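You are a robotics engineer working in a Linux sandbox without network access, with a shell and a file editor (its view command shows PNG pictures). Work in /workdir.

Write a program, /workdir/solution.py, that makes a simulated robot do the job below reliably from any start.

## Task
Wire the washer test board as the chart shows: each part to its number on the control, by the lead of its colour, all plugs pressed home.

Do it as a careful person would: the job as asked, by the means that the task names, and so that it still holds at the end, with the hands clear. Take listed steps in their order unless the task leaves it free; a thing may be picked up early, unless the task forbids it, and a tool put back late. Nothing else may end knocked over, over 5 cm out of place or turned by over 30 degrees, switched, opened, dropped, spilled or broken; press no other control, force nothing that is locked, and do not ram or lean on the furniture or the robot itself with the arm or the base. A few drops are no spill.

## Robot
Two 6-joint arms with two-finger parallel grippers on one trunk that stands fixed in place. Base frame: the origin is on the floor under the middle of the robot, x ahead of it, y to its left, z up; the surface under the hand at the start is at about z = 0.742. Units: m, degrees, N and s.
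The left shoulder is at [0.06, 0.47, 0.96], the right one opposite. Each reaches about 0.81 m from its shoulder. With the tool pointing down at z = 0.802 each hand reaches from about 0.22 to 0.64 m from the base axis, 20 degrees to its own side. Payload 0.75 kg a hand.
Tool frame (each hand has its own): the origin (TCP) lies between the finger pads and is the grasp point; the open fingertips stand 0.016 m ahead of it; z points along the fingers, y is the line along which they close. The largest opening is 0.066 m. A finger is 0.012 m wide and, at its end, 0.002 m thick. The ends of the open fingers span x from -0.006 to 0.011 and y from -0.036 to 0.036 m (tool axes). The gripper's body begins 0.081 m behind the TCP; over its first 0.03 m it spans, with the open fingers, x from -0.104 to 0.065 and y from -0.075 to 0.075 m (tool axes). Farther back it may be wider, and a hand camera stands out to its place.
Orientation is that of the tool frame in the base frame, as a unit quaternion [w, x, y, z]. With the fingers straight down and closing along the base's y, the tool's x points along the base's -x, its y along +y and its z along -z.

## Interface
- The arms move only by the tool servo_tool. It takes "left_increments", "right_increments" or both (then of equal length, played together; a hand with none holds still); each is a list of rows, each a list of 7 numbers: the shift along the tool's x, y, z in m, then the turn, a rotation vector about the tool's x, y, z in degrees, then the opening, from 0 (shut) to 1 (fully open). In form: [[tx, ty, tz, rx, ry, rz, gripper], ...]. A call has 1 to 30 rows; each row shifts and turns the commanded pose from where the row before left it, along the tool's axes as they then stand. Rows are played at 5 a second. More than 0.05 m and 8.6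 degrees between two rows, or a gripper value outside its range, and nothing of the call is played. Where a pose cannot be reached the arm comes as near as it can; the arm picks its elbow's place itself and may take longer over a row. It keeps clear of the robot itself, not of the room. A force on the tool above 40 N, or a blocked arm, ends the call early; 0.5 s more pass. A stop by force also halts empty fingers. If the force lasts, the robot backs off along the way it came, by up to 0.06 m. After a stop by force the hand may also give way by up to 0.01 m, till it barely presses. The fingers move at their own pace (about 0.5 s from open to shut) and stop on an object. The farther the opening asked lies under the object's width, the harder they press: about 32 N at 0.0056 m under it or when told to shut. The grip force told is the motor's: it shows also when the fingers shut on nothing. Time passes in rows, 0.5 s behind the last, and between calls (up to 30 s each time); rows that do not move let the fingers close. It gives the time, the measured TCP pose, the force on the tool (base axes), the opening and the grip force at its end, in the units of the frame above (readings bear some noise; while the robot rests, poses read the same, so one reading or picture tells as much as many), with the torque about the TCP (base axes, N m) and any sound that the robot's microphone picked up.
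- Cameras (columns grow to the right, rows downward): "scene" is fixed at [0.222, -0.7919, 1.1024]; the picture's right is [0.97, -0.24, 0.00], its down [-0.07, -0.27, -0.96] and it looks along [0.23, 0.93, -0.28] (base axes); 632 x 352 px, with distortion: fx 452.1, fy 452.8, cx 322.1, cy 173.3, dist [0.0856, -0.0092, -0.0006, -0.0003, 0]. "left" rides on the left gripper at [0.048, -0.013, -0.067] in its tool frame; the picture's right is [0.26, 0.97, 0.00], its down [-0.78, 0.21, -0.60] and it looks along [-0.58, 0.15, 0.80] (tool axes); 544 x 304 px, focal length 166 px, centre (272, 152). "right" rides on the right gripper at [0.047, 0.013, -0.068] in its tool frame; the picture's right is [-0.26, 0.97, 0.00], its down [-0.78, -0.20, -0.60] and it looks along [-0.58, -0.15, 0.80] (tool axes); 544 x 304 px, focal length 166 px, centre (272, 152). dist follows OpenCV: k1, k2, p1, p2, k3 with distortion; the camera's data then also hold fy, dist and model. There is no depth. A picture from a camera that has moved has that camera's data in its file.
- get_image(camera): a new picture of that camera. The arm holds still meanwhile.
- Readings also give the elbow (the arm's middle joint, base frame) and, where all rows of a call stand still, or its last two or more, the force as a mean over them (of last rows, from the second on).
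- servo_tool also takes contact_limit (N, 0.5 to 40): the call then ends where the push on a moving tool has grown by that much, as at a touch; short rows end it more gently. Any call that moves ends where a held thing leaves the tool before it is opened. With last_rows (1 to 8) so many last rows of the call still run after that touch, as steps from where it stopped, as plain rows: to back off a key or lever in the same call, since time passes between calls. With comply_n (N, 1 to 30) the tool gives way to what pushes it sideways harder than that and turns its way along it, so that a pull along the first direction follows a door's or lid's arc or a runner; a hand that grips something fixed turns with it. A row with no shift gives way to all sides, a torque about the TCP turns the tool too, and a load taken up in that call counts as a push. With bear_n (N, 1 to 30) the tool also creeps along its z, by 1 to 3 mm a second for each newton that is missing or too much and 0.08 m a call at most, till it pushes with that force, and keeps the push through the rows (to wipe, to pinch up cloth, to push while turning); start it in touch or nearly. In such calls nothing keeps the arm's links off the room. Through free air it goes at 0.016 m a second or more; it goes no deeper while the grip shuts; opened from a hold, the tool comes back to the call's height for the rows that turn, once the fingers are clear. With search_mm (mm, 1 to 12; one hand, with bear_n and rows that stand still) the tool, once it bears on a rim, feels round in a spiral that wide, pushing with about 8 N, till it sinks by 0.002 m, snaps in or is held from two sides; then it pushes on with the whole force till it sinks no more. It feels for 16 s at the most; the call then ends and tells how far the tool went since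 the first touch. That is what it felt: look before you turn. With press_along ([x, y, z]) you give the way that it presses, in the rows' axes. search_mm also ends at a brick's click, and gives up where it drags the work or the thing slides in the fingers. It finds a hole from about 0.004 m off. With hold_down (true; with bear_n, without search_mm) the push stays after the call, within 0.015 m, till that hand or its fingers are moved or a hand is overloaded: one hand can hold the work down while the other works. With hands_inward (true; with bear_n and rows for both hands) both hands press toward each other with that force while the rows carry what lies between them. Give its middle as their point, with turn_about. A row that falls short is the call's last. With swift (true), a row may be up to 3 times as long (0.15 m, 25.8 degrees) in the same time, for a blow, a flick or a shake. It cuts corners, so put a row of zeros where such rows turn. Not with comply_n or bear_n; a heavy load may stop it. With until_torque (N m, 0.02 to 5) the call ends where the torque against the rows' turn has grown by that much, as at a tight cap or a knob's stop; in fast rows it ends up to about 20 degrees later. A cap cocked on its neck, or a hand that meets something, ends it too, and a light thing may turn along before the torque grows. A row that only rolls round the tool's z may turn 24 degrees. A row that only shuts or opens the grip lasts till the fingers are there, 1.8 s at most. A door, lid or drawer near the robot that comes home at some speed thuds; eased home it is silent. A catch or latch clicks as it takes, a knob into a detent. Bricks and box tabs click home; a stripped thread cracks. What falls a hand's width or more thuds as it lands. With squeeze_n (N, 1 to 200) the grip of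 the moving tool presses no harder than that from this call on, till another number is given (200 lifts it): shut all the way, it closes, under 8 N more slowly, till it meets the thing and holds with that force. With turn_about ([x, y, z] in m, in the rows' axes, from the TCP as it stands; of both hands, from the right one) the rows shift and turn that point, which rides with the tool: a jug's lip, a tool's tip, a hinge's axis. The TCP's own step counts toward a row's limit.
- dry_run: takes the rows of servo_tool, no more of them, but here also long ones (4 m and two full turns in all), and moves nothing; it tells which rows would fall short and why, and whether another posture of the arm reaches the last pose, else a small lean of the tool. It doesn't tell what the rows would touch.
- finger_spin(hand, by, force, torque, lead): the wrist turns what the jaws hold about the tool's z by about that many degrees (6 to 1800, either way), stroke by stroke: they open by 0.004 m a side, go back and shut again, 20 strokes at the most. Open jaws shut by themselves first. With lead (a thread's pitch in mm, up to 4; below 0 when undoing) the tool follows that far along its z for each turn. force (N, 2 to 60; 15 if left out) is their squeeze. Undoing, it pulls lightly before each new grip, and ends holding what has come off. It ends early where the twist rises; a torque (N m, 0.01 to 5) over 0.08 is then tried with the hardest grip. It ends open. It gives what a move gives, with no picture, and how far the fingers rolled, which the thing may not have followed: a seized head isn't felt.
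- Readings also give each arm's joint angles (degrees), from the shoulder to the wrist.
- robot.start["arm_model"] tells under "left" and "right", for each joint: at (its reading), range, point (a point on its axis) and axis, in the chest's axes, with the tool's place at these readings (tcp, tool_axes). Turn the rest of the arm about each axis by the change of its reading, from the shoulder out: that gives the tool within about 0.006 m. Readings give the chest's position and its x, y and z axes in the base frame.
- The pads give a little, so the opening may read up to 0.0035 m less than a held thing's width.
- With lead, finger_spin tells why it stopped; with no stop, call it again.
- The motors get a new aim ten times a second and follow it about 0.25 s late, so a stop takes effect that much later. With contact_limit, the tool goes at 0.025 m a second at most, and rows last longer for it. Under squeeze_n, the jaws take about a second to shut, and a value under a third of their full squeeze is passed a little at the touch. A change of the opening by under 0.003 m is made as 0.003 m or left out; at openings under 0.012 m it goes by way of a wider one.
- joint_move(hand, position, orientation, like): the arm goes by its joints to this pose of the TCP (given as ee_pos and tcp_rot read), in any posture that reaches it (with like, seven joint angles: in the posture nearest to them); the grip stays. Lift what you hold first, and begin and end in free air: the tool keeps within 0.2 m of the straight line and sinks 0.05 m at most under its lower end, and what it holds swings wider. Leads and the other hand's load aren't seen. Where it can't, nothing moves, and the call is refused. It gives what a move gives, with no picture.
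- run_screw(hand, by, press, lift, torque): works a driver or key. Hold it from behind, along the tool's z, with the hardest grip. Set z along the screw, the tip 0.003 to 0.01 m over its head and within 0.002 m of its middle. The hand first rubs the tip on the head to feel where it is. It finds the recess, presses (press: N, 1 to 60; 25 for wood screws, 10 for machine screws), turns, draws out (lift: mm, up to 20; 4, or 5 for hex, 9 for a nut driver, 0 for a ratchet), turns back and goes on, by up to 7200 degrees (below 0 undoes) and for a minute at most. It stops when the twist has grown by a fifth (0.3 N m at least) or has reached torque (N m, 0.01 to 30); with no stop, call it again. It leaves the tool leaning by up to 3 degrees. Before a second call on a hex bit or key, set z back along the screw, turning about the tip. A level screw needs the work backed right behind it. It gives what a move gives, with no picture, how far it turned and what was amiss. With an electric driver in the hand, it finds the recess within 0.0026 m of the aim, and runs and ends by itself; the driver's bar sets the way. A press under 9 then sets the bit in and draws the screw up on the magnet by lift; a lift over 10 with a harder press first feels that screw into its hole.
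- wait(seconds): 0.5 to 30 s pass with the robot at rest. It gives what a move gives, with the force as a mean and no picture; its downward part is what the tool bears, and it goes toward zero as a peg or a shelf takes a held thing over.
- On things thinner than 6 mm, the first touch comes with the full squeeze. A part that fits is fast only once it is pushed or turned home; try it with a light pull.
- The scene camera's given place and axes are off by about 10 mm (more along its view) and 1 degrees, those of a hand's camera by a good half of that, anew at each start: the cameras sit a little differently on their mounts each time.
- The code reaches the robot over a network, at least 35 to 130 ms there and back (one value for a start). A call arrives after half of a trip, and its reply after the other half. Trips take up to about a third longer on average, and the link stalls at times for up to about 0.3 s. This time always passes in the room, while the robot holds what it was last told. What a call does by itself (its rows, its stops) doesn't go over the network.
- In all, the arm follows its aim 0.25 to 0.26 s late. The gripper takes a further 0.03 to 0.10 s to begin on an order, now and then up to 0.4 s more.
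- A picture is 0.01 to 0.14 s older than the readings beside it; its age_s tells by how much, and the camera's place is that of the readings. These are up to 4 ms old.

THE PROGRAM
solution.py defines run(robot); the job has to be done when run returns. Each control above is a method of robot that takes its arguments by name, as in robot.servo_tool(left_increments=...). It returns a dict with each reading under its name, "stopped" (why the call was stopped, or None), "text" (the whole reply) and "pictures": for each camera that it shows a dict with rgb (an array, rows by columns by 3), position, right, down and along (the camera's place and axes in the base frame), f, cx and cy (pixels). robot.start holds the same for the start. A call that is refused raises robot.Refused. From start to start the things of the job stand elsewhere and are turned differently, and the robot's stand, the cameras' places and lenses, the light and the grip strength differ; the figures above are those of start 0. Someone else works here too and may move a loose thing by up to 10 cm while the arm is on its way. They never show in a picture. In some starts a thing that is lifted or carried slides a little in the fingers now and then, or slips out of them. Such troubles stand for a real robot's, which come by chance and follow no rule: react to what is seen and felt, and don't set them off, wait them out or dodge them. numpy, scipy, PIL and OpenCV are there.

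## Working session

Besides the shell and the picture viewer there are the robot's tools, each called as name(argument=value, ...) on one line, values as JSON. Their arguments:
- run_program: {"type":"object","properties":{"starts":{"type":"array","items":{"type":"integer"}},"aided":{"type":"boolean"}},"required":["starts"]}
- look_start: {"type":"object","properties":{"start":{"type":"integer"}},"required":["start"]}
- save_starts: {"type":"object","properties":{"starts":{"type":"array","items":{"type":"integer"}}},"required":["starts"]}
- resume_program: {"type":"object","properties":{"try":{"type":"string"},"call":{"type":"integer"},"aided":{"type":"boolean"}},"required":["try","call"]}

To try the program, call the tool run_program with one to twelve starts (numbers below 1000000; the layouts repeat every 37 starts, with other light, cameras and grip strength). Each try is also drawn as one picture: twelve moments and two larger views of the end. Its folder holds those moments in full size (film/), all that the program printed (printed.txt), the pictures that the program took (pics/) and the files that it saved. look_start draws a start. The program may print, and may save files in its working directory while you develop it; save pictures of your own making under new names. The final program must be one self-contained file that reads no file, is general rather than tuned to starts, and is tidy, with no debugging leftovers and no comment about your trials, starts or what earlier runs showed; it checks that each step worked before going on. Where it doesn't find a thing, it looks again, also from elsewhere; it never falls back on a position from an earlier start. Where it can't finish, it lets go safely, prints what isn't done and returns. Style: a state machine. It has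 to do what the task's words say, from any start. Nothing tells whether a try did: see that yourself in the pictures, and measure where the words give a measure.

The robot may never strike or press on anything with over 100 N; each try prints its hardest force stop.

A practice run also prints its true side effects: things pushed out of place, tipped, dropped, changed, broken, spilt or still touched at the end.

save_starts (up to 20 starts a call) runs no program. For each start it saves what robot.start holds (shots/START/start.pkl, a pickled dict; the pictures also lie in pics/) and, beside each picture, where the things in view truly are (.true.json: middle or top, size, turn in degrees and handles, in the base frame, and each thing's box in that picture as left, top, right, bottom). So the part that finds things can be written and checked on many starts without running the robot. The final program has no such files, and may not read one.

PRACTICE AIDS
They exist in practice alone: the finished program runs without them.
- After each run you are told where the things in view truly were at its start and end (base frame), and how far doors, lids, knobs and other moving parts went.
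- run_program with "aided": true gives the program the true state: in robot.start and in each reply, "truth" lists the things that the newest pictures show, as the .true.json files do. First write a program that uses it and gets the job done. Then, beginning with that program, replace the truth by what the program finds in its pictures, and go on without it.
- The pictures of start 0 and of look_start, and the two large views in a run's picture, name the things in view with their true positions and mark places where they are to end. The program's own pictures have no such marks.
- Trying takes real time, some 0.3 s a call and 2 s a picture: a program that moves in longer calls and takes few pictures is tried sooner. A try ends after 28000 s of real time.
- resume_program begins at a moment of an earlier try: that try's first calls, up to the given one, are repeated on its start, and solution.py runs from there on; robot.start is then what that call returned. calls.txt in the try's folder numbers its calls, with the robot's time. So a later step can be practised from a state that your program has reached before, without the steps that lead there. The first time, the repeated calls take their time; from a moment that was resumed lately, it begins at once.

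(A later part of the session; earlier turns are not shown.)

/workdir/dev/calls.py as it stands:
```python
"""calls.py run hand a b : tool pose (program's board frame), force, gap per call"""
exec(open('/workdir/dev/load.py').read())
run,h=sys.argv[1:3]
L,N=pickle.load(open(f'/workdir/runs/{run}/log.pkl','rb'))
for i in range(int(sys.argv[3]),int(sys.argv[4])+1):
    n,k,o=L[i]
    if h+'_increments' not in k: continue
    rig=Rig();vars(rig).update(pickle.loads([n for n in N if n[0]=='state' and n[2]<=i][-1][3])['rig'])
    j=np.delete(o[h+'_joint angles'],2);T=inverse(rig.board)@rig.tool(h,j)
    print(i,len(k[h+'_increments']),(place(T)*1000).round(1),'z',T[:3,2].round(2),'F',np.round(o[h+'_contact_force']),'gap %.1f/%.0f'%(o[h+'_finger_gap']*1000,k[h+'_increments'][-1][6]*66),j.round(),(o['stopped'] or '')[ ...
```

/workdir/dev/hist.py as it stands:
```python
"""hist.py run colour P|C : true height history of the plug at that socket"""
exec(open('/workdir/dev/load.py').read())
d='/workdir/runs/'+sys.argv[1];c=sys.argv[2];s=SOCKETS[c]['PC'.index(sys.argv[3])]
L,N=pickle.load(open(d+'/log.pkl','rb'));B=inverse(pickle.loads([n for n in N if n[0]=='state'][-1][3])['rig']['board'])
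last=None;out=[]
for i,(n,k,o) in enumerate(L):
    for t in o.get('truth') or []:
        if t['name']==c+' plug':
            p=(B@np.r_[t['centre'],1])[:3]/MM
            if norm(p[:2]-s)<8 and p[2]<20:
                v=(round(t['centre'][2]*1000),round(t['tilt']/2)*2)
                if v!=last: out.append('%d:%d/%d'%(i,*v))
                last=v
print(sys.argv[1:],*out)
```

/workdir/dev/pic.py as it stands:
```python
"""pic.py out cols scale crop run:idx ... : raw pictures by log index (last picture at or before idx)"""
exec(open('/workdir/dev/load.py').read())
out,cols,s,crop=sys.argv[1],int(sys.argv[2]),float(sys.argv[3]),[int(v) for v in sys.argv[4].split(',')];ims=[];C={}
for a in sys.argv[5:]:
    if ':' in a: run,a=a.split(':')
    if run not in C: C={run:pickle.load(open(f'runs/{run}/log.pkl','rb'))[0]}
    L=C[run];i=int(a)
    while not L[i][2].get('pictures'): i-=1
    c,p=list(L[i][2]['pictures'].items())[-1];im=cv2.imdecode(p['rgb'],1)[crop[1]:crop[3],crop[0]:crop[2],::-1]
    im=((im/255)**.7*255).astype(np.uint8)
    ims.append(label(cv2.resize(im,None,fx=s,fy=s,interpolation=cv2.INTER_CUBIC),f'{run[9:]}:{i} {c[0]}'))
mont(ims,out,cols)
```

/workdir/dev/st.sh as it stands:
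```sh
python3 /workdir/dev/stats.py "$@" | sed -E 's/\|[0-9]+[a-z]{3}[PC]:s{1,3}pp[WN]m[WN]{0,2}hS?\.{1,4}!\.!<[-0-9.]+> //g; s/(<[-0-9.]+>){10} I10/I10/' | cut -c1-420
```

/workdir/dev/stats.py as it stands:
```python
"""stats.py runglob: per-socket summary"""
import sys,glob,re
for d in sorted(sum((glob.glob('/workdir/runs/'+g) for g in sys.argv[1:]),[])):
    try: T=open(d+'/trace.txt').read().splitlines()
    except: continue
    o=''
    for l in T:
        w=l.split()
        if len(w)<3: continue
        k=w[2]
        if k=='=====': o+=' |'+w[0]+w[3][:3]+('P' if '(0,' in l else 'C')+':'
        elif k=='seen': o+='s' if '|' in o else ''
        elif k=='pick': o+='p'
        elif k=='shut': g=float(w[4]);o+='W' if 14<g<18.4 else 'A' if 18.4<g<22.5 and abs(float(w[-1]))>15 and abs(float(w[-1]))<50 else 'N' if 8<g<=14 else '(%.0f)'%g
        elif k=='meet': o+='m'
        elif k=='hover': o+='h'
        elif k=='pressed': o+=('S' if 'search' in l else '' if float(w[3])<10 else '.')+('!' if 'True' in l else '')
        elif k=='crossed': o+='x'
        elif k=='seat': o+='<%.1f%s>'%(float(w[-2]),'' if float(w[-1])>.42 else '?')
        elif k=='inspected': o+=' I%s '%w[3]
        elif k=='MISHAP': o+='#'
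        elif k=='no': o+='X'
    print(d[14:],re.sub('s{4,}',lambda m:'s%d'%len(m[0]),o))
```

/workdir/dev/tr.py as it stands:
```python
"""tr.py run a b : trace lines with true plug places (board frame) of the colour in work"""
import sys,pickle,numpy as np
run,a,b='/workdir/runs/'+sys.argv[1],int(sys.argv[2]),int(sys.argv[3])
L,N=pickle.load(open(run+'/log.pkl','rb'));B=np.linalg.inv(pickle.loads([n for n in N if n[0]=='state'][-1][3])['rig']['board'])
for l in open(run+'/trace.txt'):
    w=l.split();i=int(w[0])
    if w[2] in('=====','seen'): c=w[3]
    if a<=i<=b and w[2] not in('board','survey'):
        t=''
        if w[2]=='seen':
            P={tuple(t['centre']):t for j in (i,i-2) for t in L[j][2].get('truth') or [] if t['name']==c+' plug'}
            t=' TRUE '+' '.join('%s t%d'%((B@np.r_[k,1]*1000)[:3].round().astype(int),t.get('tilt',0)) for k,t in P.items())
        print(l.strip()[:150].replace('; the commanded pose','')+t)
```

run_program(starts=[222,224,225,227,241,245,246,247,248,250,251,252], aided=true)

```text
start 222: the program ran to its end; ended at 1236 s after 719 calls; force stops 0; side effects: none; picture: runs/064_start222/film.png
truly, at the start (base frame, m): yellow lead middle [0.561, 0.438, 0.733]; yellow plug middle [0.516, 0.343, 0.736], turned 168.0 degrees; yellow plug middle [0.563, 0.333, 0.736], turned 168.0 degrees; red lead middle [0.433, -0.283, 0.733]; red plug middle [0.358, -0.209, 0.736], turned 32.0 degrees; red plug middle [0.398, -0.184, 0.736], turned 32.0 degrees; blue lead middle [0.28, 0.435, 0.733]; blue plug middle [0.279, 0.329, 0.736], turned -167.0 degrees; blue plug middle [0.326, 0.34, 0.736], turned -167.0 degrees; green lead middle [0.638, -0.256, 0.733]; green plug middle [0.548, -0.2,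 0.736], turned 45.0 degrees; green plug middle [0.582, -0.166, 0.736], turned 45.0 degrees; black lead middle [0.385, 0.461, 0.733]; black plug middle [0.363, 0.357, 0.736], turned -179.0 degrees; black plug middle [0.411, 0.358, 0.736], turned -179.0 degrees
truly, at the end (base frame, m): yellow lead middle [0.482, 0.2, 0.826]; yellow plug middle [0.379, 0.215, 0.788], turned 95.0 degrees; yellow plug middle [0.521, 0.136, 0.788], turned 96.0 degrees; red lead middle [0.459, 0.122, 0.823]; red plug middle [0.386, 0.143, 0.788], turned -83.0 degrees; red plug middle [0.516, 0.188, 0.788], turned -84.0 degrees; blue lead middle [0.478, 0.088, 0.805]; blue plug middle [0.531, 0.032, 0.788], turned 97.0 degrees; blue plug middle [0.393, 0.072, 0.788], turned 94.0 degrees; green lead middle [0.493, -0.029, 0.796]; green plug middle [0.399, 0.0, 0.788], turned 96.0 degrees; green plug middle [0.535, -0.019, 0.788], turned 95.0 degrees; black lead middle [0.49, -0.004, 0.833]; black plug middle [0.525, 0.084, 0.788], turned 95.0 degrees; black plug middle [0.406, -0.071, 0.788], turned -84.0 degrees
real 1965 s, cpu 124 s, pics 219

start 224: the program ran to its end; ended at 1229 s after 677 calls; force stops 0; side effects: none; picture: runs/064_start224/film.png
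truly, at the start (base frame, m): yellow lead middle [0.476, 0.286, 0.736]; yellow plug middle [0.447, 0.184, 0.739], turned 177.0 degrees; yellow plug middle [0.495, 0.182, 0.739], turned 177.0 degrees; red lead middle [0.269, -0.414, 0.736]; red plug middle [0.246, -0.311, 0.739], turned 0.0 degrees; red plug middle [0.294, -0.311, 0.739], turned 0.0 degrees; blue lead middle [0.264, 0.291, 0.736]; blue plug middle [0.234, 0.189, 0.739], turned 177.0 degrees; blue plug middle [0.282, 0.186, 0.739], turned 177.0 degrees; green lead middle [0.416, -0.461, 0.736]; green plug middle [0.405, -0.356, 0.739], turned -7.0 degrees; green plug middle [0.452, -0.361, 0.739], turned -7.0 degrees; black lead middle [0.363, 0.28, 0.736]; black plug middle [0.355, 0.174, 0.739], turned -171.0 degrees; black plug middle [0.403, 0.181, 0.739], turned -171.0 degrees
truly, at the end (base frame, m): yellow lead middle [0.398, 0.004, 0.844]; yellow plug middle [0.473, -0.022, 0.791], turned -91.0 degrees; yellow plug middle [0.342, 0.075, 0.79], turned 89.0 degrees; red lead middle [0.413, 0.013, 0.801]; red plug middle [0.475, 0.031, 0.79], turned 89.0 degrees; red plug middle [0.34, 0.003, 0.791], turned -92.0 degrees; blue lead middle [0.443, -0.075, 0.811]; blue plug middle [0.338, -0.069, 0.79], turned 88.0 degrees; blue plug middle [0.47, -0.125, 0.791], turned -92.0 degrees; green lead middle [0.419, -0.183, 0.797]; green plug middle [0.469, -0.177, 0.791], turned -92.0 degrees; green plug middle [0.336, -0.141, 0.79], turned 89.0 degrees; black lead middle [0.408, -0.14, 0.815]; black plug middle [0.333, -0.213, 0.79], turned -93.0 degrees; black plug middle [0.473, -0.074, 0.791], turned -92.0 degrees
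real 2040 s, cpu 96 s, pics 181

start 225: the program ran to its end; ended at 1065 s after 619 calls; force stops 0; side effects: none; picture: runs/064_start225/film.png
truly, at the start (base frame, m): yellow lead middle [0.576, 0.401, 0.752]; yellow plug middle [0.573, 0.295, 0.755], turned -168.0 degrees; yellow plug middle [0.62, 0.305, 0.755], turned -168.0 degrees; red lead middle [0.383, -0.333, 0.752]; red plug middle [0.369, -0.228, 0.755], turned -5.0 degrees; red plug middle [0.417, -0.233, 0.755], turned -5.0 degrees; blue lead middle [0.346, 0.418, 0.753]; blue plug middle [0.315, 0.323, 0.755], turned 179.0 degrees; blue plug middle [0.347, 0.309, 0.755], turned 170.0 degrees; green lead middle [0.474, -0.34, 0.752]; green plug middle [0.485, -0.234, 0.755], turned -19.0 degrees; green plug middle [0.53, -0.25, 0.755], turned -19.0 degrees; black lead middle [0.391, 0.416, 0.752]; black plug middle [0.422, 0.308, 0.755], turned -158.0 degrees; black plug middle [0.456, 0.342, 0.755], turned -156.0 degrees
truly, at the end (base frame, m): yellow lead middle [0.501, 0.162, 0.846]; yellow plug middle [0.398, 0.188, 0.807], turned 88.0 degrees; yellow plug middle [0.53, 0.093, 0.807], turned 90.0 degrees; red lead middle [0.467, 0.091, 0.824]; red plug middle [0.396, 0.116, 0.807], turned -91.0 degrees; red plug middle [0.531, 0.145, 0.807], turned -91.0 degrees; blue lead middle [0.473, -0.022, 0.842]; blue plug middle [0.394, 0.044, 0.807], turned 89.0 degrees; blue plug middle [0.527, -0.012, 0.807], turned -93.0 degrees; green lead middle [0.502, -0.028, 0.826]; green plug middle [0.525, -0.063, 0.807], turned 89.0 degrees; green plug middle [0.393, -0.028, 0.807], turned 89.0 degrees; black lead middle [0.441, -0.007, 0.858]; black plug middle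 [0.529, 0.041, 0.807], turned 89.0 degrees; black plug middle [0.39, -0.1, 0.807], turned -91.0 degrees
real 1759 s, cpu 93 s, pics 175

start 227: the program ran to its end; ended at 1242 s after 701 calls; force stops 0; side effects: none; picture: runs/064_start227/film.png
truly, at the start (base frame, m): yellow lead middle [0.542, 0.413, 0.735]; yellow plug middle [0.529, 0.309, 0.738], turned -174.0 degrees; yellow plug middle [0.576, 0.314, 0.738], turned -174.0 degrees; red lead middle [0.323, -0.339, 0.735]; red plug middle [0.314, -0.234, 0.738], turned -8.0 degrees; red plug middle [0.362, -0.241, 0.738], turned -8.0 degrees; blue lead middle [0.278, 0.361, 0.735]; blue plug middle [0.272, 0.255, 0.738], turned -170.0 degrees; blue plug middle [0.32, 0.263, 0.738], turned -170.0 degrees; green lead middle [0.455, -0.315, 0.735]; green plug middle [0.441, -0.21, 0.738], turned -5.0 degrees; green plug middle [0.488, -0.215, 0.738], turned -5.0 degrees; black lead middle [0.456, 0.399, 0.735]; black plug middle [0.429, 0.296, 0.738], turned 178.0 degrees; black plug middle [0.477, 0.295, 0.738], turned 178.0 degrees; wiring chart middle [0.734, 0.027, 0.865], turned -95.0 degrees
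truly, at the end (base frame, m): yellow lead middle [0.496, 0.157, 0.815]; yellow plug middle [0.395, 0.181, 0.79], turned 89.0 degrees; yellow plug middle [0.527, 0.086, 0.79], turned 89.0 degrees; red lead middle [0.464, 0.082, 0.813]; red plug middle [0.394, 0.109, 0.79], turned -90.0 degrees; red plug middle [0.529, 0.138, 0.791], turned -91.0 degrees; blue lead middle [0.458, 0.017, 0.808]; blue plug middle [0.525, -0.018, 0.79], turned -92.0 degrees; blue plug middle [0.391, 0.037, 0.79], turned -91.0 degrees; green lead middle [0.497, -0.021, 0.806]; green plug middle [0.523, -0.07, 0.79], turned 89.0 degrees; green plug middle [0.39, -0.035, 0.79], turned 89.0 degrees; black lead middle [0.442, -0.052, 0.84]; black plug middle [0.526, 0.034, 0.79], turned -91.0 degrees; black plug middle [0.389, -0.107, 0.79], turned -91.0 degrees
real 1999 s, cpu 100 s, pics 203

start 241: the program ran to its end; ended at 1397 s after 790 calls; force stops 0; side effects: none; picture: runs/064_start241/film.png
truly, at the start (base frame, m): yellow lead middle [0.549, 0.442, 0.749]; yellow plug middle [0.508, 0.345, 0.753], turned 170.0 degrees; yellow plug middle [0.555, 0.337, 0.753], turned 170.0 degrees; red lead middle [0.304, -0.287, 0.749]; red plug middle [0.292, -0.182, 0.753], turned -7.0 degrees; red plug middle [0.34, -0.188, 0.753], turned -7.0 degrees; blue lead middle [0.27, 0.446, 0.765]; blue plug middle [0.282, 0.344, 0.756], turned 163.0 degrees; blue plug middle [0.312, 0.353, 0.756], turned 116.0 degrees; green lead middle [0.575, -0.292, 0.749]; green plug middle [0.503, -0.215, 0.753], turned 30.0 degrees; green plug middle [0.544, -0.191, 0.753], turned 30.0 degrees; black lead middle [0.375, 0.421, 0.749]; black plug middle [0.418, 0.322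, 0.753], turned -149.0 degrees; black plug middle [0.454, 0.353, 0.753], turned -143.0 degrees; wiring chart middle [0.727, 0.172, 0.879], turned -106.0 degrees
truly, at the end (base frame, m): yellow lead middle [0.467, 0.202, 0.837]; yellow plug middle [0.365, 0.212, 0.804], turned 89.0 degrees; yellow plug middle [0.497, 0.116, 0.804], turned -91.0 degrees; red lead middle [0.451, 0.118, 0.821]; red plug middle [0.498, 0.169, 0.804], turned 89.0 degrees; red plug middle [0.363, 0.14, 0.804], turned -91.0 degrees; blue lead middle [0.426, 0.045, 0.808]; blue plug middle [0.361, 0.067, 0.804], turned -91.0 degrees; blue plug middle [0.494, 0.012, 0.804], turned 89.0 degrees; green lead middle [0.459, -0.018, 0.824]; green plug middle [0.36, -0.004, 0.804], turned 89.0 degrees; black lead middle [0.406, -0.013, 0.834]; black plug middle [0.495, 0.065, 0.804], turned -92.0 degrees; black plug middle [0.358, -0.076, 0.804], turned -90.0 degrees
real 2260 s, cpu 128 s, pics 222

start 245: the program ran to its end; ended at 1316 s after 731 calls; force stops 0; side effects: none; picture: runs/064_start245/film.png
truly, at the start (base frame, m): yellow lead middle [0.483, 0.419, 0.734]; yellow plug middle [0.457, 0.317, 0.737], turned 179.0 degrees; yellow plug middle [0.505, 0.316, 0.737], turned 179.0 degrees; red lead middle [0.452, -0.284, 0.734]; red plug middle [0.364, -0.225, 0.737], turned 42.0 degrees; red plug middle [0.4, -0.192, 0.737], turned 43.0 degrees; blue lead middle [0.22, 0.426, 0.734]; blue plug middle [0.22, 0.32, 0.737], turned -167.0 degrees; blue plug middle [0.266, 0.331, 0.737], turned -167.0 degrees; green lead middle [0.447, -0.31, 0.736]; green plug middle [0.481, -0.21, 0.737], turned -32.0 degrees; green plug middle [0.522, -0.235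, 0.737], turned -32.0 degrees; black lead middle [0.349, 0.421, 0.734]; black plug middle [0.341, 0.315, 0.737], turned -171.0 degrees; black plug middle [0.388, 0.322, 0.737], turned -171.0 degrees; wiring chart middle [0.642, 0.223, 0.864], turned -84.0 degrees
truly, at the end (base frame, m): yellow lead middle [0.438, 0.204, 0.821]; yellow plug middle [0.337, 0.198, 0.789], turned 96.0 degrees; yellow plug middle [0.481, 0.122, 0.789], turned -83.0 degrees; red lead middle [0.411, 0.15, 0.811]; red plug middle [0.475, 0.174, 0.789], turned 97.0 degrees; red plug middle [0.345, 0.126, 0.789], turned -84.0 degrees; blue lead middle [0.45, 0.035, 0.825]; blue plug middle [0.354, 0.055, 0.789], turned 97.0 degrees; blue plug middle [0.493, 0.019, 0.789], turned -84.0 degrees; green lead middle [0.464, 0.011, 0.805]; green plug middle [0.499, -0.033, 0.789], turned 98.0 degrees; green plug middle [0.362, -0.017, 0.789], turned 98.0 degrees; black lead middle [0.444, -0.023, 0.808]; black plug middle [0.487, 0.071, 0.789], turned -83.0 degrees; black plug middle [0.371, -0.088, 0.789], turned -84.0 degrees; wiring chart middle [0.642, 0.223, 0.864], turned -84.0 degrees
real 2555 s, cpu 107 s, pics 188

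start 246: the program ran to its end; ended at 1026 s after 603 calls; force stops 0; side effects: none; picture: runs/064_start246/film.png
truly, at the start (base frame, m): yellow lead middle [0.535, 0.363, 0.748]; yellow plug middle [0.502, 0.263, 0.751], turned 175.0 degrees; yellow plug middle [0.549, 0.259, 0.751], turned 175.0 degrees; red lead middle [0.266, -0.356, 0.748]; red plug middle [0.287, -0.253, 0.751], turned -24.0 degrees; red plug middle [0.33, -0.272, 0.751], turned -24.0 degrees; blue lead middle [0.277, 0.357, 0.748]; blue plug middle [0.209, 0.276, 0.751], turned 153.0 degrees; blue plug middle [0.252, 0.254, 0.751], turned 153.0 degrees; green lead middle [0.497, -0.323, 0.748]; green plug middle [0.509, -0.218, 0.751], turned -20.0 degrees; green plug middle [0.555, -0.234, 0.751], turned -20.0 degrees; black lead middle [0.385, 0.37, 0.748]; black plug middle [0.332, 0.278, 0.751], turned 163.0 degrees; black plug middle [0.378, 0.264, 0.751], turned 163.0 degrees
truly, at the end (base frame, m): yellow lead middle [0.43, 0.15, 0.838]; yellow plug middle [0.33, 0.149, 0.802], turned 93.0 degrees; yellow plug middle [0.469, 0.065, 0.802], turned -85.0 degrees; red lead middle [0.41, 0.059, 0.819]; red plug middle [0.334, 0.077, 0.803], turned -85.0 degrees; red plug middle [0.466, 0.118, 0.803], turned -86.0 degrees; blue lead middle [0.423, -0.035, 0.809]; blue plug middle [0.338, 0.005, 0.802], turned 93.0 degrees; blue plug middle [0.476, -0.039, 0.802], turned -87.0 degrees; green lead middle [0.435, -0.096, 0.808]; green plug middle [0.343, -0.067, 0.802], turned 92.0 degrees; green plug middle [0.479, -0.09, 0.802], turned 92.0 degrees; black lead middle [0.41, -0.067, 0.818]; black plug middle [0.472, 0.013, 0.802], turned -87.0 degrees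; black plug middle [0.347, -0.139, 0.802], turned -87.0 degrees
real 1708 s, cpu 90 s, pics 172

start 247: the program ran to its end; ended at 1190 s after 684 calls; force stops 1, the hardest at 53 N; side effects: none; picture: runs/064_start247/film.png
truly, at the start (base frame, m): yellow lead middle [0.57, 0.356, 0.737]; yellow plug middle [0.569, 0.25, 0.74], turned -167.0 degrees; yellow plug middle [0.615, 0.261, 0.74], turned -167.0 degrees; red lead middle [0.396, -0.355, 0.737]; red plug middle [0.313, -0.291, 0.74], turned 39.0 degrees; red plug middle [0.35, -0.26, 0.74], turned 39.0 degrees; blue lead middle [0.314, 0.345, 0.737]; blue plug middle [0.254, 0.257, 0.74], turned 159.0 degrees; blue plug middle [0.299, 0.24, 0.74], turned 159.0 degrees; green lead middle [0.634, -0.331, 0.737]; green plug middle [0.564, -0.251, 0.74], turned 28.0 degrees; green plug middle [0.606, -0.229, 0.74], turned 28.0 degrees; black lead middle [0.458, 0.347, 0.737]; black plug middle [0.458, 0.24, 0.74], turned -167.0 degrees; black plug middle [0.504, 0.251, 0.74], turned -167.0 degrees
truly, at the end (base frame, m): yellow lead middle [0.46, 0.13, 0.817]; yellow plug middle [0.504, 0.068, 0.792], turned -85.0 degrees; red lead middle [0.435, 0.053, 0.824]; red plug middle [0.499, 0.12, 0.792], turned -84.0 degrees; blue lead middle [0.471, 0.022, 0.814]; blue plug middle [0.376, 0.003, 0.792], turned -85.0 degrees; blue plug middle [0.515, -0.035, 0.792], turned -86.0 degrees; green lead middle [0.478, -0.095, 0.8]; green plug middle [0.384, -0.069, 0.792], turned 96.0 degrees; green plug middle [0.52, -0.087, 0.792], turned 96.0 degrees; black lead middle [0.45, -0.064, 0.815]; black plug middle [0.391, -0.141, 0.792], turned -85.0 degrees; black plug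 middle [0.509, 0.016, 0.792], turned -84.0 degrees
real 2168 s, cpu 97 s, pics 178

start 248: the program ran to its end; ended at 1487 s after 867 calls; force stops 1, the hardest at 40 N; side effects: none; picture: runs/064_start248/film.png
truly, at the start (base frame, m): yellow lead middle [0.511, 0.268, 0.744]; yellow plug middle [0.485, 0.165, 0.747], turned 179.0 degrees; yellow plug middle [0.533, 0.164, 0.747], turned 179.0 degrees; red lead middle [0.381, -0.428, 0.744]; red plug middle [0.334, -0.333, 0.747], turned 13.0 degrees; red plug middle [0.38, -0.322, 0.747], turned 13.0 degrees; blue lead middle [0.251, 0.263, 0.744]; blue plug middle [0.268, 0.159, 0.747], turned -157.0 degrees; blue plug middle [0.312, 0.177, 0.747], turned -157.0 degrees; green lead middle [0.481, -0.463, 0.744]; green plug middle [0.44, -0.365, 0.747], turned 10.0 degrees; green plug middle [0.487, -0.357, 0.747], turned 10.0 degrees; black lead middle [0.42, 0.277, 0.744]; black plug middle [0.39, 0.175, 0.747], turned 177.0 degrees; black plug middle [0.438, 0.172, 0.747], turned 177.0 degrees; wiring chart middle [0.687, -0.014, 0.874], turned -88.0 degrees
truly, at the end (base frame, m): yellow lead middle [0.466, 0.03, 0.884]; yellow plug middle [0.522, -0.029, 0.799], turned 92.0 degrees; yellow plug middle [0.386, 0.057, 0.8], turned 92.0 degrees; red lead middle [0.473, 0.034, 0.801]; red plug middle [0.388, -0.014, 0.8], turned -89.0 degrees; red plug middle [0.521, 0.022, 0.799], turned 92.0 degrees; blue lead middle [0.496, -0.094, 0.816]; blue plug middle [0.39, -0.087, 0.799], turned 92.0 degrees; blue plug middle [0.525, -0.134, 0.799], turned -90.0 degrees; green lead middle [0.503, -0.158, 0.818]; green plug middle [0.527, -0.187, 0.799], turned 92.0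 degrees; green plug middle [0.392, -0.158, 0.799], turned 93.0 degrees; black lead middle [0.488, -0.171, 0.842]; black plug middle [0.394, -0.23, 0.799], turned -89.0 degrees; black plug middle [0.523, -0.082, 0.799], turned -88.0 degrees
In inspect: stopped in row 7 (left hand): the arm was blocked; the commanded pose is now the measured one
In recover: stopped in row 3 (left hand): the force on the tool passed its limit at 40 N (the readings are from after the stop); the commanded pose is now the measured one
real 2364 s, cpu 127 s, pics 238

start 250: the program ran to its end; ended at 1092 s after 625 calls; force stops 0; side effects: none; picture: runs/064_start250/film.png
truly, at the start (base frame, m): yellow lead middle [0.46, 0.395, 0.751]; yellow plug middle [0.478, 0.292, 0.753], turned -156.0 degrees; yellow plug middle [0.523, 0.308, 0.753], turned -156.0 degrees; red lead middle [0.315, -0.35, 0.75]; red plug middle [0.31, -0.244, 0.753], turned -11.0 degrees; red plug middle [0.357, -0.253, 0.753], turned -11.0 degrees; blue lead middle [0.323, 0.364, 0.75]; blue plug middle [0.3, 0.26, 0.753], turned -179.0 degrees; blue plug middle [0.348, 0.261, 0.753], turned -179.0 degrees; green lead middle [0.469, -0.38, 0.75]; green plug middle [0.409, -0.293, 0.753], turned 22.0 degrees; green plug middle [0.453, -0.276, 0.753], turned 22.0 degrees; black lead middle [0.402, 0.37, 0.751]; black plug middle [0.388, 0.265, 0.753], turned -175.0 degrees; black plug middle [0.435, 0.27, 0.753], turned -172.0 degrees; wiring chart middle [0.715, 0.076, 0.879], turned -91.0 degrees
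truly, at the end (base frame, m): yellow lead middle [0.469, 0.136, 0.826]; yellow plug middle [0.504, 0.064, 0.804], turned -90.0 degrees; yellow plug middle [0.37, 0.156, 0.805], turned 90.0 degrees; red lead middle [0.438, 0.058, 0.816]; red plug middle [0.504, 0.116, 0.804], turned 90.0 degrees; red plug middle [0.37, 0.085, 0.804], turned -89.0 degrees; blue lead middle [0.466, 0.022, 0.852]; blue plug middle [0.369, 0.013, 0.804], turned -91.0 degrees; blue plug middle [0.503, -0.04, 0.804], turned -92.0 degrees; green lead middle [0.456, -0.092, 0.81]; green plug middle [0.502, -0.091, 0.805], turned -90.0 degrees; green plug middle [0.369, -0.06, 0.804], turned 90.0 degrees; black lead middle [0.443, -0.057, 0.815]; black plug middle [0.369, -0.132, 0.804], turned -92.0 degrees; black plug middle [0.503, 0.012, 0.804], turned -90.0 degrees
real 1973 s, cpu 96 s, pics 178

start 251: the program ran to its end; ended at 1087 s after 642 calls; force stops 0; side effects: none; picture: runs/064_start251/film.png
truly, at the start (base frame, m): yellow lead middle [0.51, 0.398, 0.743]; yellow plug middle [0.445, 0.315, 0.746], turned 155.0 degrees; yellow plug middle [0.488, 0.295, 0.746], turned 155.0 degrees; red lead middle [0.314, -0.358, 0.743]; red plug middle [0.287, -0.255, 0.746], turned 1.0 degrees; red plug middle [0.335, -0.254, 0.746], turned 1.0 degrees; blue lead middle [0.311, 0.293, 0.743]; blue plug middle [0.242, 0.213, 0.746], turned 153.0 degrees; blue plug middle [0.284, 0.191, 0.746], turned 153.0 degrees; green lead middle [0.495, -0.355, 0.743]; green plug middle [0.476, -0.251, 0.746], turned -3.0 degrees; green plug middle [0.524, -0.254, 0.746], turned -3.0 degrees; black lead middle [0.389, 0.343, 0.743]; black plug middle [0.369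, 0.239, 0.746], turned -178.0 degrees; black plug middle [0.417, 0.24, 0.746], turned -178.0 degrees; wiring chart middle [0.717, 0.046, 0.873], turned -78.0 degrees
truly, at the end (base frame, m): yellow lead middle [0.467, 0.131, 0.846]; yellow plug middle [0.516, 0.059, 0.798], turned 97.0 degrees; yellow plug middle [0.372, 0.135, 0.798], turned 97.0 degrees; red lead middle [0.452, 0.051, 0.823]; red plug middle [0.38, 0.064, 0.798], turned -83.0 degrees; red plug middle [0.51, 0.111, 0.798], turned -83.0 degrees; blue lead middle [0.453, 0.002, 0.808]; blue plug middle [0.388, -0.008, 0.798], turned -84.0 degrees; blue plug middle [0.528, -0.044, 0.798], turned -84.0 degrees; green lead middle [0.495, -0.114, 0.823]; green plug middle [0.534, -0.095, 0.798], turned -83.0 degrees; green plug middle [0.397, -0.079, 0.798], turned 96.0 degrees; black lead middle [0.469, -0.079, 0.828]; black plug middle [0.521, 0.008, 0.798], turned 97.0 degrees; black plug middle [0.406, -0.151, 0.798], turned -84.0 degrees
real 1953 s, cpu 105 s, pics 178

start 252: the program ran to its end; ended at 1248 s after 715 calls; force stops 0; side effects: none; picture: runs/064_start252/film.png
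truly, at the start (base frame, m): yellow lead middle [0.558, 0.318, 0.74]; yellow plug middle [0.519, 0.219, 0.743], turned 172.0 degrees; yellow plug middle [0.567, 0.212, 0.743], turned 172.0 degrees; red lead middle [0.321, -0.378, 0.74]; red plug middle [0.337, -0.273, 0.743], turned -22.0 degrees; red plug middle [0.381, -0.291, 0.743], turned -22.0 degrees; blue lead middle [0.262, 0.315, 0.74]; blue plug middle [0.285, 0.211, 0.743], turned -154.0 degrees; blue plug middle [0.328, 0.232, 0.743], turned -154.0 degrees; green lead middle [0.509, -0.397, 0.74]; green plug middle [0.476, -0.297, 0.743], turned 5.0 degrees; green plug middle [0.524, -0.293, 0.743], turned 5.0 degrees; black lead middle [0.389, 0.333, 0.74]; black plug middle [0.382, 0.227, 0.743], turned -171.0 degrees; black plug middle [0.43, 0.235, 0.743], turned -171.0 degrees
truly, at the end (base frame, m): yellow lead middle [0.478, 0.064, 0.829]; yellow plug middle [0.374, 0.1, 0.795], turned 88.0 degrees; yellow plug middle [0.505, 0.003, 0.795], turned 88.0 degrees; red lead middle [0.443, 0.041, 0.816]; red plug middle [0.507, 0.055, 0.795], turned 88.0 degrees; red plug middle [0.371, 0.028, 0.795], turned -92.0 degrees; blue lead middle [0.467, -0.048, 0.811]; blue plug middle [0.368, -0.043, 0.795], turned 88.0 degrees; blue plug middle [0.5, -0.101, 0.795], turned -93.0 degrees; green lead middle [0.456, -0.157, 0.805]; green plug middle [0.365, -0.116, 0.795], turned 88.0 degrees; green plug middle [0.498, -0.154, 0.795], turned 88.0 degrees; black lead middle [0.438, -0.115, 0.815]; black plug middle [0.362, -0.187, 0.795], turned -93.0 degrees; black plug middle [0.501, -0.049, 0.795], turned -92.0 degrees
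real 1949 s, cpu 115 s, pics 212
```

```bash
cd /workdir && sh dev/st.sh '064_*'; grep snagged runs/064_*/trace.txt | cut -c6-90
```

```text
064_start222  |105greC:ssppAmNWh.!.!<1.0> |319blaC:ssspp(20)X |575yelC:s4ppNmWWh..!.!<-0.0><0.6>I10 
064_start224  |299blaC:ssppNmWWhS!.!<0.6> |364redP:sppWmWhhSh......<-1.4>W.<2.6>W.!.!<0.8> |462redC:sppWmWWhS......<3.0>W...!.!<-1.1> |596yelC:sppWmNWh.!.!<-0.4>I10 
064_start225  |527yelC:sppNmWWh.!.!<0.0><0.1><0.0>I10 
064_start227  |106greC:s5ppNmWWh.!.!<-0.1> |219bluC:sppWmWh.!.!<4.1?>W......<0.2> |381blaC:ssppWmWhS..!.!<2.2>W......<-0.1> |608yelC:sppNmWWh.!.!<0.2><0.1><1.1><0.6>I10 
064_start241  |229bluP:sppWmWh.......!<-0.2> |330blaC:s12ppWX |420blaC:sppWm(22)WmNWh.!.!<-0.3> |604yelP:sppWmWWh..!.!<-0.1?>W......<0.1> |677yelC:spp(20) |693yelC:sppWmWWh...!.!<0.3><0.8>I10 
064_start245  |330blaC:spp(18)mWhS.hS.hSh...mWWh......h.!.!<-0.2> |463redP:sppWmWhSh.!.!<0.3> |640yelC:sppWmNWhS..!.!<0.4>I10 
064_start246  |296blaC:ssppWm(22)Wh.!.!<-0.1> |518yelC:sppWmNWh.!.!<0.5>I10 
064_start247  |220bluP:sppWm(21)(21)Wh...!.!<0.2> |333blaC:ssppNmWh......!.!<3.1>W......<2.1>W......<0.5> |418redP:spp(26) |599yelC:sppWmWWh.!.!<0.0>I10 
064_start248  |107greC:sppWmWWhh.....mWWh...!.!<0.4> |319blaP:sppWmWhh.!.!<-0.2> |450redP:sppWmWhhhS.!.!<0.9> |543redC:sppWmWWhh..!.!<0.3> |672yelC:s7p |742yelC:s5ppWmWh.!.!<0.2><1.4><1.7><0.8><1.0><0.4>##
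064_start250  |532yelC:sppNmWWhS..!.!<0.2><0.7>I10 
064_start251  |212bluP:sppAmWh......<1.7>W...!.!<-0.4> |546yelC:ssppWmNWh..!.!<-0.1>I10 
064_start252  |317blaC:s13ppNmNWh...!.!<0.2> |456redP:sppWm(20)Wh.!.!<-0.0> |624yelC:sppNmWWh..!.!<0.8>I10 
064_start248/trace.txt:845 t1449 snagged 20 0 0 [-13.7 -5.4 29] [3.5 3.6 -4.1]
```

```bash
cd /workdir && python3 dev/tr.py 064_start248 820 870 | cut -c1-150; python3 dev/calls.py 064_start248 left 826 866 | cut -c1-125; grep STOP runs/064_start247/trace.txt | cut -c1-150;  python3 dev/tr.py 064_start247 372 416 | cut -c1-110
```

```text
820 t1407 held left right 0.618 128 [13.4 14.8] -88.9 moved 0.498 [0.1 1.2] -7.18
825 t1412 shut right 17 [4.8 -0.1 14.8] 32.3 -0.113
829 t1414 held left right 0.656 134 [3.4 16.3] 33.3 moved 0.488 [-1.4 1.5] 1.03
834 t1428 held right 0.733 84.9 [2.4 17.2] 36.4 moved 0.104 [-1.0 0.9] 3.14
836 t1430 hover [0.0 0.9 -3.7 0.0 0.1 -0.1] [53 52 59 -38 51 71]
837 t1431 pressed 2 False [0.2 0.5 1.5 -0.3 -0.3 0.1] [-0.5 1.3 4.3]
838 t1432 pressed 9 False [0.3 0.1 3.8 0.1 -0.3 0.1] [-1.1 -2.0 9.5]
839 t1435 pressed 12 True [0.1 -0.1 9.0 0.1 -0.2 0.3] [4.1 6.2 11.8]
840 t1438 pressed 18 True [-0.9 0.2 9.4 0.2 -0.5 -0.0] [-5.0 -6.5 22]
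843 t1442 seat (134.7, 52) 0.246 0.67
845 t1449 STOP stopped in row 4 (right hand): the force on the tool changed by as much as was asked now lies on the row's line, as
845 t1449 snagged 20 0 0 [-13.7 -5.4 29] [3.5 3.6 -4.1]
850 t1465 seat (0, 72) 1.43 0.625
852 t1466 seat (0, 72) 1.69 0.647
854 t1468 seat (0, 72) 0.805 0.626
857 t1472 seat (0, 144) 1.04 0.632
860 t1475 seat (134.7, 104) 0.437 0.62
861 t1478 STOP stopped in row 7 (left hand): the arm was blocked is now the measured one
861 t1478 MISHAP inspect stopped in row 7 (left hand): the arm was blocked is now the measured one
864 t1481 STOP stopped in row 3 (left hand): the force on the tool passed its limit at 40 N (the readings are from after the stop)
864 t1481 MISHAP recover stopped in row 3 (left hand): the force on the tool passed its limit at 40 N (the readings are from after the stop); the comm
826 2 [ 50.9 120.2 220.6] z [-0.29 -0.95 -0.15] F [ 8. -4. -2.] gap 31.8/32 [ 28.  36.  80.  91.  75. -30.] 
827 2 [ 67.2 168.4 228.7] z [-0.29 -0.95 -0.14] F [ 7. -3. -2.] gap 31.8/32 [ 22.  34.  82.  90.  80. -30.] 
830 14 [-76.2 469.2 231.2] z [-0.   -0.03 -1.  ] F [ 4. -1.  2.] gap 31.8/32 [ 18. -19. 118.   5.  82.  16.] 
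849 12 [-17.7  74.7  80.8] z [ 0.5   0.02 -0.87] F [ 1. -1.  2.] gap 31.8/32 [ 66.  43.  66. -28.  64.  78.] 
851 2 [-19.6  73.2  81.6] z [ 0.49 -0.19 -0.85] F [ 4. -8. -2.] gap 31.8/32 [ 64.  36.  80. -28.  46.  80.] 
853 4 [-17.9  74.2  82.3] z [ 0.53  0.14 -0.83] F [-4. 11. -0.] gap 31.8/32 [ 67.  48.  58. -31.  75.  80.] 
855 7 [-22.4  71.  181.1] z [ 0.5   0.01 -0.86] F [-1. -2. -4.] gap 31.8/32 [ 66.  38.  55. -26.  78.  71.] 
856 6 [-19.  145.3  82.1] z [ 0.5   0.01 -0.87] F [ 3. -8. -2.] gap 31.8/32 [ 62.  30.  88. -31.  54.  82.] 
858 7 [-20.7 144.9 181.6] z [ 0.5   0.01 -0.87] F [ 1.  0. -3.] gap 31.8/32 [ 62.  23.  80. -26.  67.  73.] 
859 6 [110.8 104.9  78.6] z [ 0.57  0.01 -0.82] F [-8.  8.  0.] gap 31.8/32 [ 53.  50.  55. -30.  60.  67.] 
861 7 [ 83.8  98.3 105. ] z [ 0.5   0.04 -0.87] F [-2.  2. -3.] gap 32.2/32 [ 55.  49.  51. -25.  69.  61.] stopped in row 7 
862 2 [ 83.8  98.3 105. ] z [ 0.5   0.04 -0.87] F [-4.  2. -2.] gap 32.2/32 [ 55.  49.  51. -25.  69.  61.] 
863 4 [ 46.4 103.  121.8] z [ 0.46  0.11 -0.88] F [ 15. -23. -11.] gap 31.8/32 [ 58.  46.  52. -25.  77.  61.] 
864 11 [ 43.7 110.3 112.4] z [ 0.44  0.14 -0.89] F [-2.  4. -2.] gap 31.8/32 [ 58.  46.  54. -24.  77.  60.] stopped in row 3
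865 2 [ 44.5 109.4 114.2] z [ 0.45  0.13 -0.89] F [-3.  6. -1.] gap 31.8/32 [ 58.  46.  53. -25.  77.  60.] 
866 6 [  8.3  96.9 182.8] z [ 0.45  0.14 -0.88] F [-0. -0. -3.] gap 31.8/32 [ 62.  43.  46. -24.  88.  59.] 
436 t762 STOP stopped in row 1 (right hand): the force on the tool passed its limit at 53 N (the readings are from after the stop); the commanded pose
372 t641 held left 0.551 60.9 [3.6 16.1] 38.2 moved -0.477 [-0.6 1.5] 2.81
374 t644 hover [0.4 0.8 -4.0 -0.0 0.1 0.2] [55 56 54 -39 57 82]
375 t645 pressed 2 False [0.5 0.3 1.2 0.0 -0.1 -0.0] [-5.3 5.5 5.5]
376 t646 pressed 9 False [0.5 -0.1 4.2 -0.3 -0.5 0.1] [2.5 -3.2 9.1]
377 t649 pressed 12 False [0.4 -0.2 6.4 -0.3 -0.7 -0.1] [-2.4 2.3 13.7]
378 t652 pressed 16 False [0.1 -0.3 6.9 -0.6 -0.9 -0.1] [-1.7 1.3 19.4]
379 t655 pressed 20 False [0.1 -0.3 7.0 -0.6 -0.9 -0.1] [1.7 -2.7 23]
380 t658 pressed 24 False [0.2 -0.6 7.5 -0.5 -0.9 -0.1] [-4.0 5.2 26]
381 t661 pressed 28 False [0.2 -0.5 7.6 -0.7 -0.9 -0.2] [5.5 -7.9 26]
382 t665 pressed 20 True [-0.1 -1.3 8.4 -0.7 -1.0 0.1] [-2.6 4.5 25]
383 t668 pressed 18 True [0.1 -1.2 8.3 -0.8 -1.0 0.1] [-1.6 2.2 21]
386 t671 seat (134.7, 0) 3.1 0.668
394 t679 shut left 16.9 [5.1 -0.4 14.4] 32.3 -0.0898
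395 t683 pressed 12 False [-0.1 -0.3 7.5 -0.2 -0.7 0.1] [-1.3 -0.1 15.1]
396 t686 pressed 16 False [-0.1 -0.5 7.7 -0.6 -0.7 0.0] [-3.8 6.8 19.2]
397 t689 pressed 20 False [0.0 -0.2 7.8 -0.6 -0.7 -0.1] [6.7 -9.4 19.4]
398 t692 pressed 24 False [-0.3 -0.8 8.9 -0.4 -0.7 0.3] [1.7 -3.4 27]
399 t695 pressed 28 False [-1.7 -1.1 10.7 -0.1 -1.0 0.7] [-4.8 7.7 30]
400 t698 pressed 20 False [-1.4 -0.8 10.6 -0.2 -0.7 -0.0] [-1.5 1.2 19.3]
403 t702 seat (134.7, 0) 2.1 0.549
407 t706 shut left 16.9 [6.2 0.8 14.6] 35.1 -0.0259
408 t709 pressed 12 False [-0.0 -0.3 8.6 -0.2 -0.3 0.0] [3.7 -5.1 13.8]
409 t712 pressed 16 False [-0.1 -1.0 9.8 -0.4 -0.1 0.2] [-7.5 10.0 20]
410 t715 pressed 20 False [0.0 -0.4 10.2 -0.7 -0.2 -0.3] [1.6 -2.0 21]
411 t718 pressed 24 False [-0.4 -0.5 10.5 -0.5 -0.2 -0.3] [1.2 -3.7 26]
412 t721 pressed 28 False [-0.4 -0.5 10.6 -0.7 -0.3 -0.1] [-4.6 9.2 28]
413 t725 pressed 20 False [-0.2 -0.2 10.5 -0.5 -0.2 -0.5] [3.7 -8.1 19.4]
416 t729 seat (134.7, 0) 0.548 0.636
```

```bash
cd /workdir && python3 dev/hist.py 064_start247 black C; python3 dev/tr.py 064_start247 418 440 | cut -c1-200; python3 dev/calls.py 064_start247 right 429 439 | cut -c1-125; python3 dev/tr.py 064_start245 330 462 | grep -v "  to \|STOP" | cut -c1-120;  python3 dev/hist.py 064_start245 black C; python3 dev/pic.py view/p1.png 2 1.2 0,0,544,304 064_start248:857 064_start248:860 064_start247:426 064_start247:428
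```

```text
['064_start247', 'black', 'C'] 376:797/4 377:795/4 378:794/4 382:793/4 384:795/4 395:793/4 398:792/4 399:792/0 402:794/4 409:793/4 410:792/4
418 t738 ===== red (0, 72) left
425 t748 seen red [-53 -260 -39 69] [-93 -286 -38 72] [-93 -286 -39 32] [-51 -261 -39 39] [-91 -286 -38 25] TRUE [ -97 -288  -38] t90 [ -57 -261  -38] t90
427 t753 pick right 0.717 0.322 [-53 -260 -38] [57 0.2 -1.3] [-150 -0.0 100]
429 t755 pick right 0.727 0.345 [-53 -260 -37] [57 1.4 -2.0] [-150 -0.0 100]
435 t761 blocked [-0.6 1.6 1.3]
435 t761 straddle 0 [0.9 0.6 1.8]
436 t762 STOP stopped in row 1 (right hand): the force on the tool passed its limit at 53 N (the readings are from after the stop)
436 t762 shut right 26.3 [15.0 0.5 16.1] -113 0.169
438 t771 ===== red (0, 72) left
430 1 [ -67.1 -239.2  -16.1] z [ 0.24 -0.33 -0.91] F [0. 2. 3.] gap 27.0/27 [ 54.  29. 117. -39.  46. -51.] 
431 1 [ -65.3 -242.6  -28.1] z [ 0.25 -0.34 -0.91] F [-1. -0.  4.] gap 27.0/27 [ 53.  31. 117. -41.  44. -48.] 
432 1 [ -65.2 -242.2  -28.1] z [ 0.25 -0.34 -0.91] F [-3.  1.  6.] gap 27.4/27 [ 53.  31. 117. -41.  44. -49.] 
433 1 [ -65.1 -242.7  -28.2] z [ 0.25 -0.34 -0.91] F [-5.  0. 10.] gap 27.4/27 [ 53.  31. 117. -41.  44. -49.] 
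434 1 [ -64.9 -243.3  -28.5] z [ 0.25 -0.33 -0.91] F [-6.  3. 14.] gap 27.7/27 [ 53.  31. 117. -41.  44. -48.] 
435 1 [ -64.4 -242.4  -28.1] z [ 0.25 -0.33 -0.91] F [-15.  -3.  25.] gap 28.1/27 [ 53.  31. 117. -41.  44. -48.] 
436 2 [ -67.5 -245.   -28.4] z [ 0.24 -0.35 -0.91] F [2. 1. 2.] gap 26.3/0 [ 53.  31. 117. -40.  45. -48.] stopped in row 1 
437 2 [ -66.1 -243.6  -28.2] z [ 0.24 -0.34 -0.91] F [1. 2. 2.] gap 31.3/32 [ 53.  31. 117. -41.  45. -48.] 
438 6 [ -69.8 -242.5  146.5] z [ 0.24 -0.34 -0.91] F [ 0. -0. -4.] gap 31.7/32 [ 54.   8. 110. -29.  71. -68.] 
439 10 [-108.4 -271.    90.2] z [ 0.18 -0.18 -0.97] F [ 2.  4. -1.] gap 65.5/66 [ 50.   3. 128. -23.  52. -10.] 
330 t573 ===== black (134.7, 0) left
336 t580 seen black [30 -350 -36 71] [42 -377 -36 26] [24 -352 -29 37] [-106 -303 7.2 12.0] [29 -342 -38 25] TRUE [  33 
338 t588 pick right 0.722 1.13 [30 -350 -36] [55 -13.3 -8.5] [-145 12.7 97]
340 t590 pick right 0.743 1.37 [30 -350 -37] [55 -14.6 -8.7] [-142 18.7 95]
343 t593 straddle 0 [1.0 0.2 0.3]
344 t594 shut right 18.5 [14.2 0.3 16.2] -113 15
346 t596 held right 0.802 96.4 [15.1 16.1] -111 moved 14.7 [0.9 -0.1] 1.53
346 t596 meet 1.76 [-18.2 -122 228] [0.0 1.0 0.1] 0.2 [29 26 92 78 79 -25] [80 37 89 -114 66 41]
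350 t606 held left right 0.605 122 [14.9 16.5] -113 moved 0.0201 [-0.2 0.4] -2.19
353 t611 shut left 17 [5.0 -0.2 14.2] 27.6 0.0284
357 t614 held left right 0.587 122 [5.1 14.2] 28.3 moved 0.164 [0.1 -0.1] 0.647
362 t628 held left 0.527 59.1 [4.9 12.9] 54.4 moved -0.0519 [-0.2 -1.3] 26.1
364 t633 hover [0.3 -0.9 -4.1 0.2 0.2 0.2] [59 47 83 -72 49 117]
365 t634 pressed 2 False [-0.0 0.0 1.0 -0.2 -0.2 0.3] [-5.0 6.9 8.2]
366 t635 pressed 9 False [-0.5 -0.4 1.2 0.1 -0.5 0.1] [-4.8 2.4 13.8]
367 t638 pressed 9 False [-1.4 -1.2 1.0 0.2 -0.6 0.3] [-2.3 3.5 13.4]
370 t657 pressed 9 search False [-2.5 -1.1 1.5 0.8 -2.0 0.1] [-2.0 2.0 1.8]
371 t657 held left 0.529 58.9 [4.4 13.6] 54.8 moved -0.071 [-0.5 0.7] 0.439
372 t662 pressed 12 False [-5.4 -3.4 1.4 0.3 -0.1 0.5] [-4.1 3.4 15.8]
374 t664 held left 0.549 60.8 [4.4 12.9] 55.6 moved -0.0915 [0.0 -0.6] 0.737
376 t666 held left 0.594 66.4 [4.7 12.9] 55.2 moved -0.082 [0.3 -0.0] -0.388
378 t668 hover [0.2 0.7 -3.4 -0.2 -0.0 0.1] [59 47 83 -74 50 118]
379 t669 pressed 2 False [-0.5 0.5 1.2 0.2 -0.2 -0.1] [-5.0 6.6 6.4]
380 t670 pressed 9 False [-0.9 0.1 1.4 0.1 -0.4 -0.2] [-5.3 5.7 13.8]
381 t672 pressed 9 False [-2.2 -1.7 1.4 0.5 -0.5 0.1] [-2.5 2.5 12.1]
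384 t692 pressed 9 search False [-3.1 -1.8 1.5 0.9 -2.2 -0.0] [-1.8 2.0 0.7]
385 t692 held left 0.548 61 [4.3 13.6] 54.8 moved -0.0932 [-0.4 0.7] -0.408
386 t697 pressed 12 False [-5.8 -3.9 1.5 0.5 -0.9 0.2] [-4.4 3.8 17.9]
388 t699 held left 0.534 59.5 [4.6 13.1] 55.2 moved -0.0596 [0.3 -0.5] 0.418
390 t701 held left 0.58 64.8 [4.6 13.0] 55.1 moved -0.0253 [0.0 -0.1] -0.0817
392 t703 hover [0.1 0.3 -2.9 0.1 -0.0 -0.5] [59 47 83 -73 50 119]
393 t704 pressed 2 False [-0.2 -2.1 1.1 0.6 -0.2 0.2] [-3.4 3.0 6.4]
394 t705 pressed 9 False [-0.7 -3.2 1.3 0.5 -0.5 0.6] [-3.9 1.5 12.1]
395 t708 pressed 9 False [-1.4 -3.9 1.4 0.6 -0.4 0.8] [-1.9 2.9 13.0]
398 t727 pressed 9 search False [-2.0 -3.5 1.0 1.0 -2.1 1.1] [-0.2 0.8 1.1]
399 t727 held left 0.499 54.5 [4.2 13.1] 55.6 moved -0.0198 [-0.4 0.1] 0.454
401 t730 held left 0.557 61.8 [4.1 13.7] 54.6 moved -0.0811 [-0.2 0.7] -1.01
403 t732 held left 0.516 61.2 [5.0 13.9] 67.1 moved -0.0315 [0.9 0.1] 12.5
405 t736 hover [-0.7 -0.1 -4.0 -0.0 -0.1 0.2] [61 51 85 -88 57 132]
406 t737 pressed 2 False [-0.5 1.4 4.2 0.2 0.1 0.0] [-3.8 5.0 5.8]
407 t740 pressed 12 False [-2.4 -1.0 4.8 0.4 0.2 0.4] [-5.1 5.9 18.1]
408 t743 pressed 16 False [-1.7 -1.3 6.3 0.5 0.1 0.4] [-3.4 0.9 20]
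409 t746 pressed 20 False [2.9 -2.1 14.1 0.3 0.9 0.7] [-3.5 6.6 25]
411 t749 held left 0.59 49.4 [1.6 14.0] -4.1 moved 0.205 [-3.4 0.1] -71.2
412 t751 meet 3.07 [56 -114 225] [0.9 0.3 -0.0] 0.206 [40 39 85 115 61 70] [29 21 103 96 57 -101] [39 38 64 66 61 113]
417 t766 held left right 0.697 131 [1.8 13.8] 1.87 moved 0.168 [0.3 -0.1] 5.98
422 t772 shut right 16.6 [0.2 1.3 22] 165 -0.00113
427 t776 held left right 0.709 140 [0.3 22] 165 moved -0.179 [0.1 0.2] -0.336
429 t779 shut left 16.6 [5.4 -0.3 14.3] 27.7 -0.341
433 t781 held left right 0.677 116 [5.6 13.8] 27.2 moved -0.054 [0.2 -0.5] -0.487
438 t796 held left 0.542 57.4 [2.8 15.0] 34.3 moved -0.0511 [-2.9 1.2] 7.07
440 t799 hover [-0.6 0.6 -3.9 -0.1 -0.0 0.1] [53 45 75 -41 48 86]
441 t800 pressed 2 False [0.7 0.5 2.4 -0.6 -0.3 0.2] [-3.2 4.5 4.6]
442 t801 pressed 9 False [0.6 -0.1 3.7 -0.5 -0.4 0.2] [-0.1 2.3 9.0]
443 t804 pressed 12 False [0.4 -0.2 5.6 -0.7 -0.6 0.2] [-2.1 1.9 15.7]
444 t807 pressed 16 False [0.2 -0.6 6.1 -0.9 -0.9 0.3] [-1.0 -0.9 19.6]
445 t810 pressed 20 False [0.1 -0.6 6.5 -0.8 -0.9 -0.0] [-0.2 3.0 25]
446 t813 pressed 24 False [0.4 -0.2 6.9 -0.6 -0.7 -0.3] [-0.4 -3.1 25]
447 t816 pressed 28 False [0.1 -0.5 7.3 -0.8 -0.9 -0.0] [1.4 -0.3 32]
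448 t819 pressed 20 False [0.1 -0.4 7.3 -0.7 -0.8 -0.1] [-2.7 4.3 27]
450 t821 held left 0.482 54.1 [3.8 11.4] 51.9 moved -0.0406 [1.0 -3.6] 17.7
452 t824 held left 0.577 59.8 [2.6 14.1] 28.5 moved -0.212 [-1.1 2.7] -23.4
454 t827 hover [-0.2 0.0 -3.2 -0.0 0.1 0.2] [52 46 72 -31 50 78]
455 t828 pressed 2 False [-0.5 0.4 2.4 -0.0 -0.1 -0.5] [-1.1 0.4 3.9]
456 t829 pressed 9 False [-0.6 0.8 4.8 -0.1 0.0 -0.5] [-0.5 -0.2 8.5]
457 t831 pressed 12 True [-0.6 0.2 9.6 -0.5 -0.2 -0.2] [-0.6 0.9 12.6]
458 t834 pressed 18 True [-0.8 -0.0 10.0 -0.3 -0.4 -0.3] [-3.0 1.1 24]
461 t838 seat (134.7, 0) -0.164 0.78
['064_start245', 'black', 'C'] 397:795/34 406:794/44 408:793/48 409:787/68 442:795/8 443:794/8 444:793/8 447:792/8 449:792/6 456:793/2 457:789/2
```

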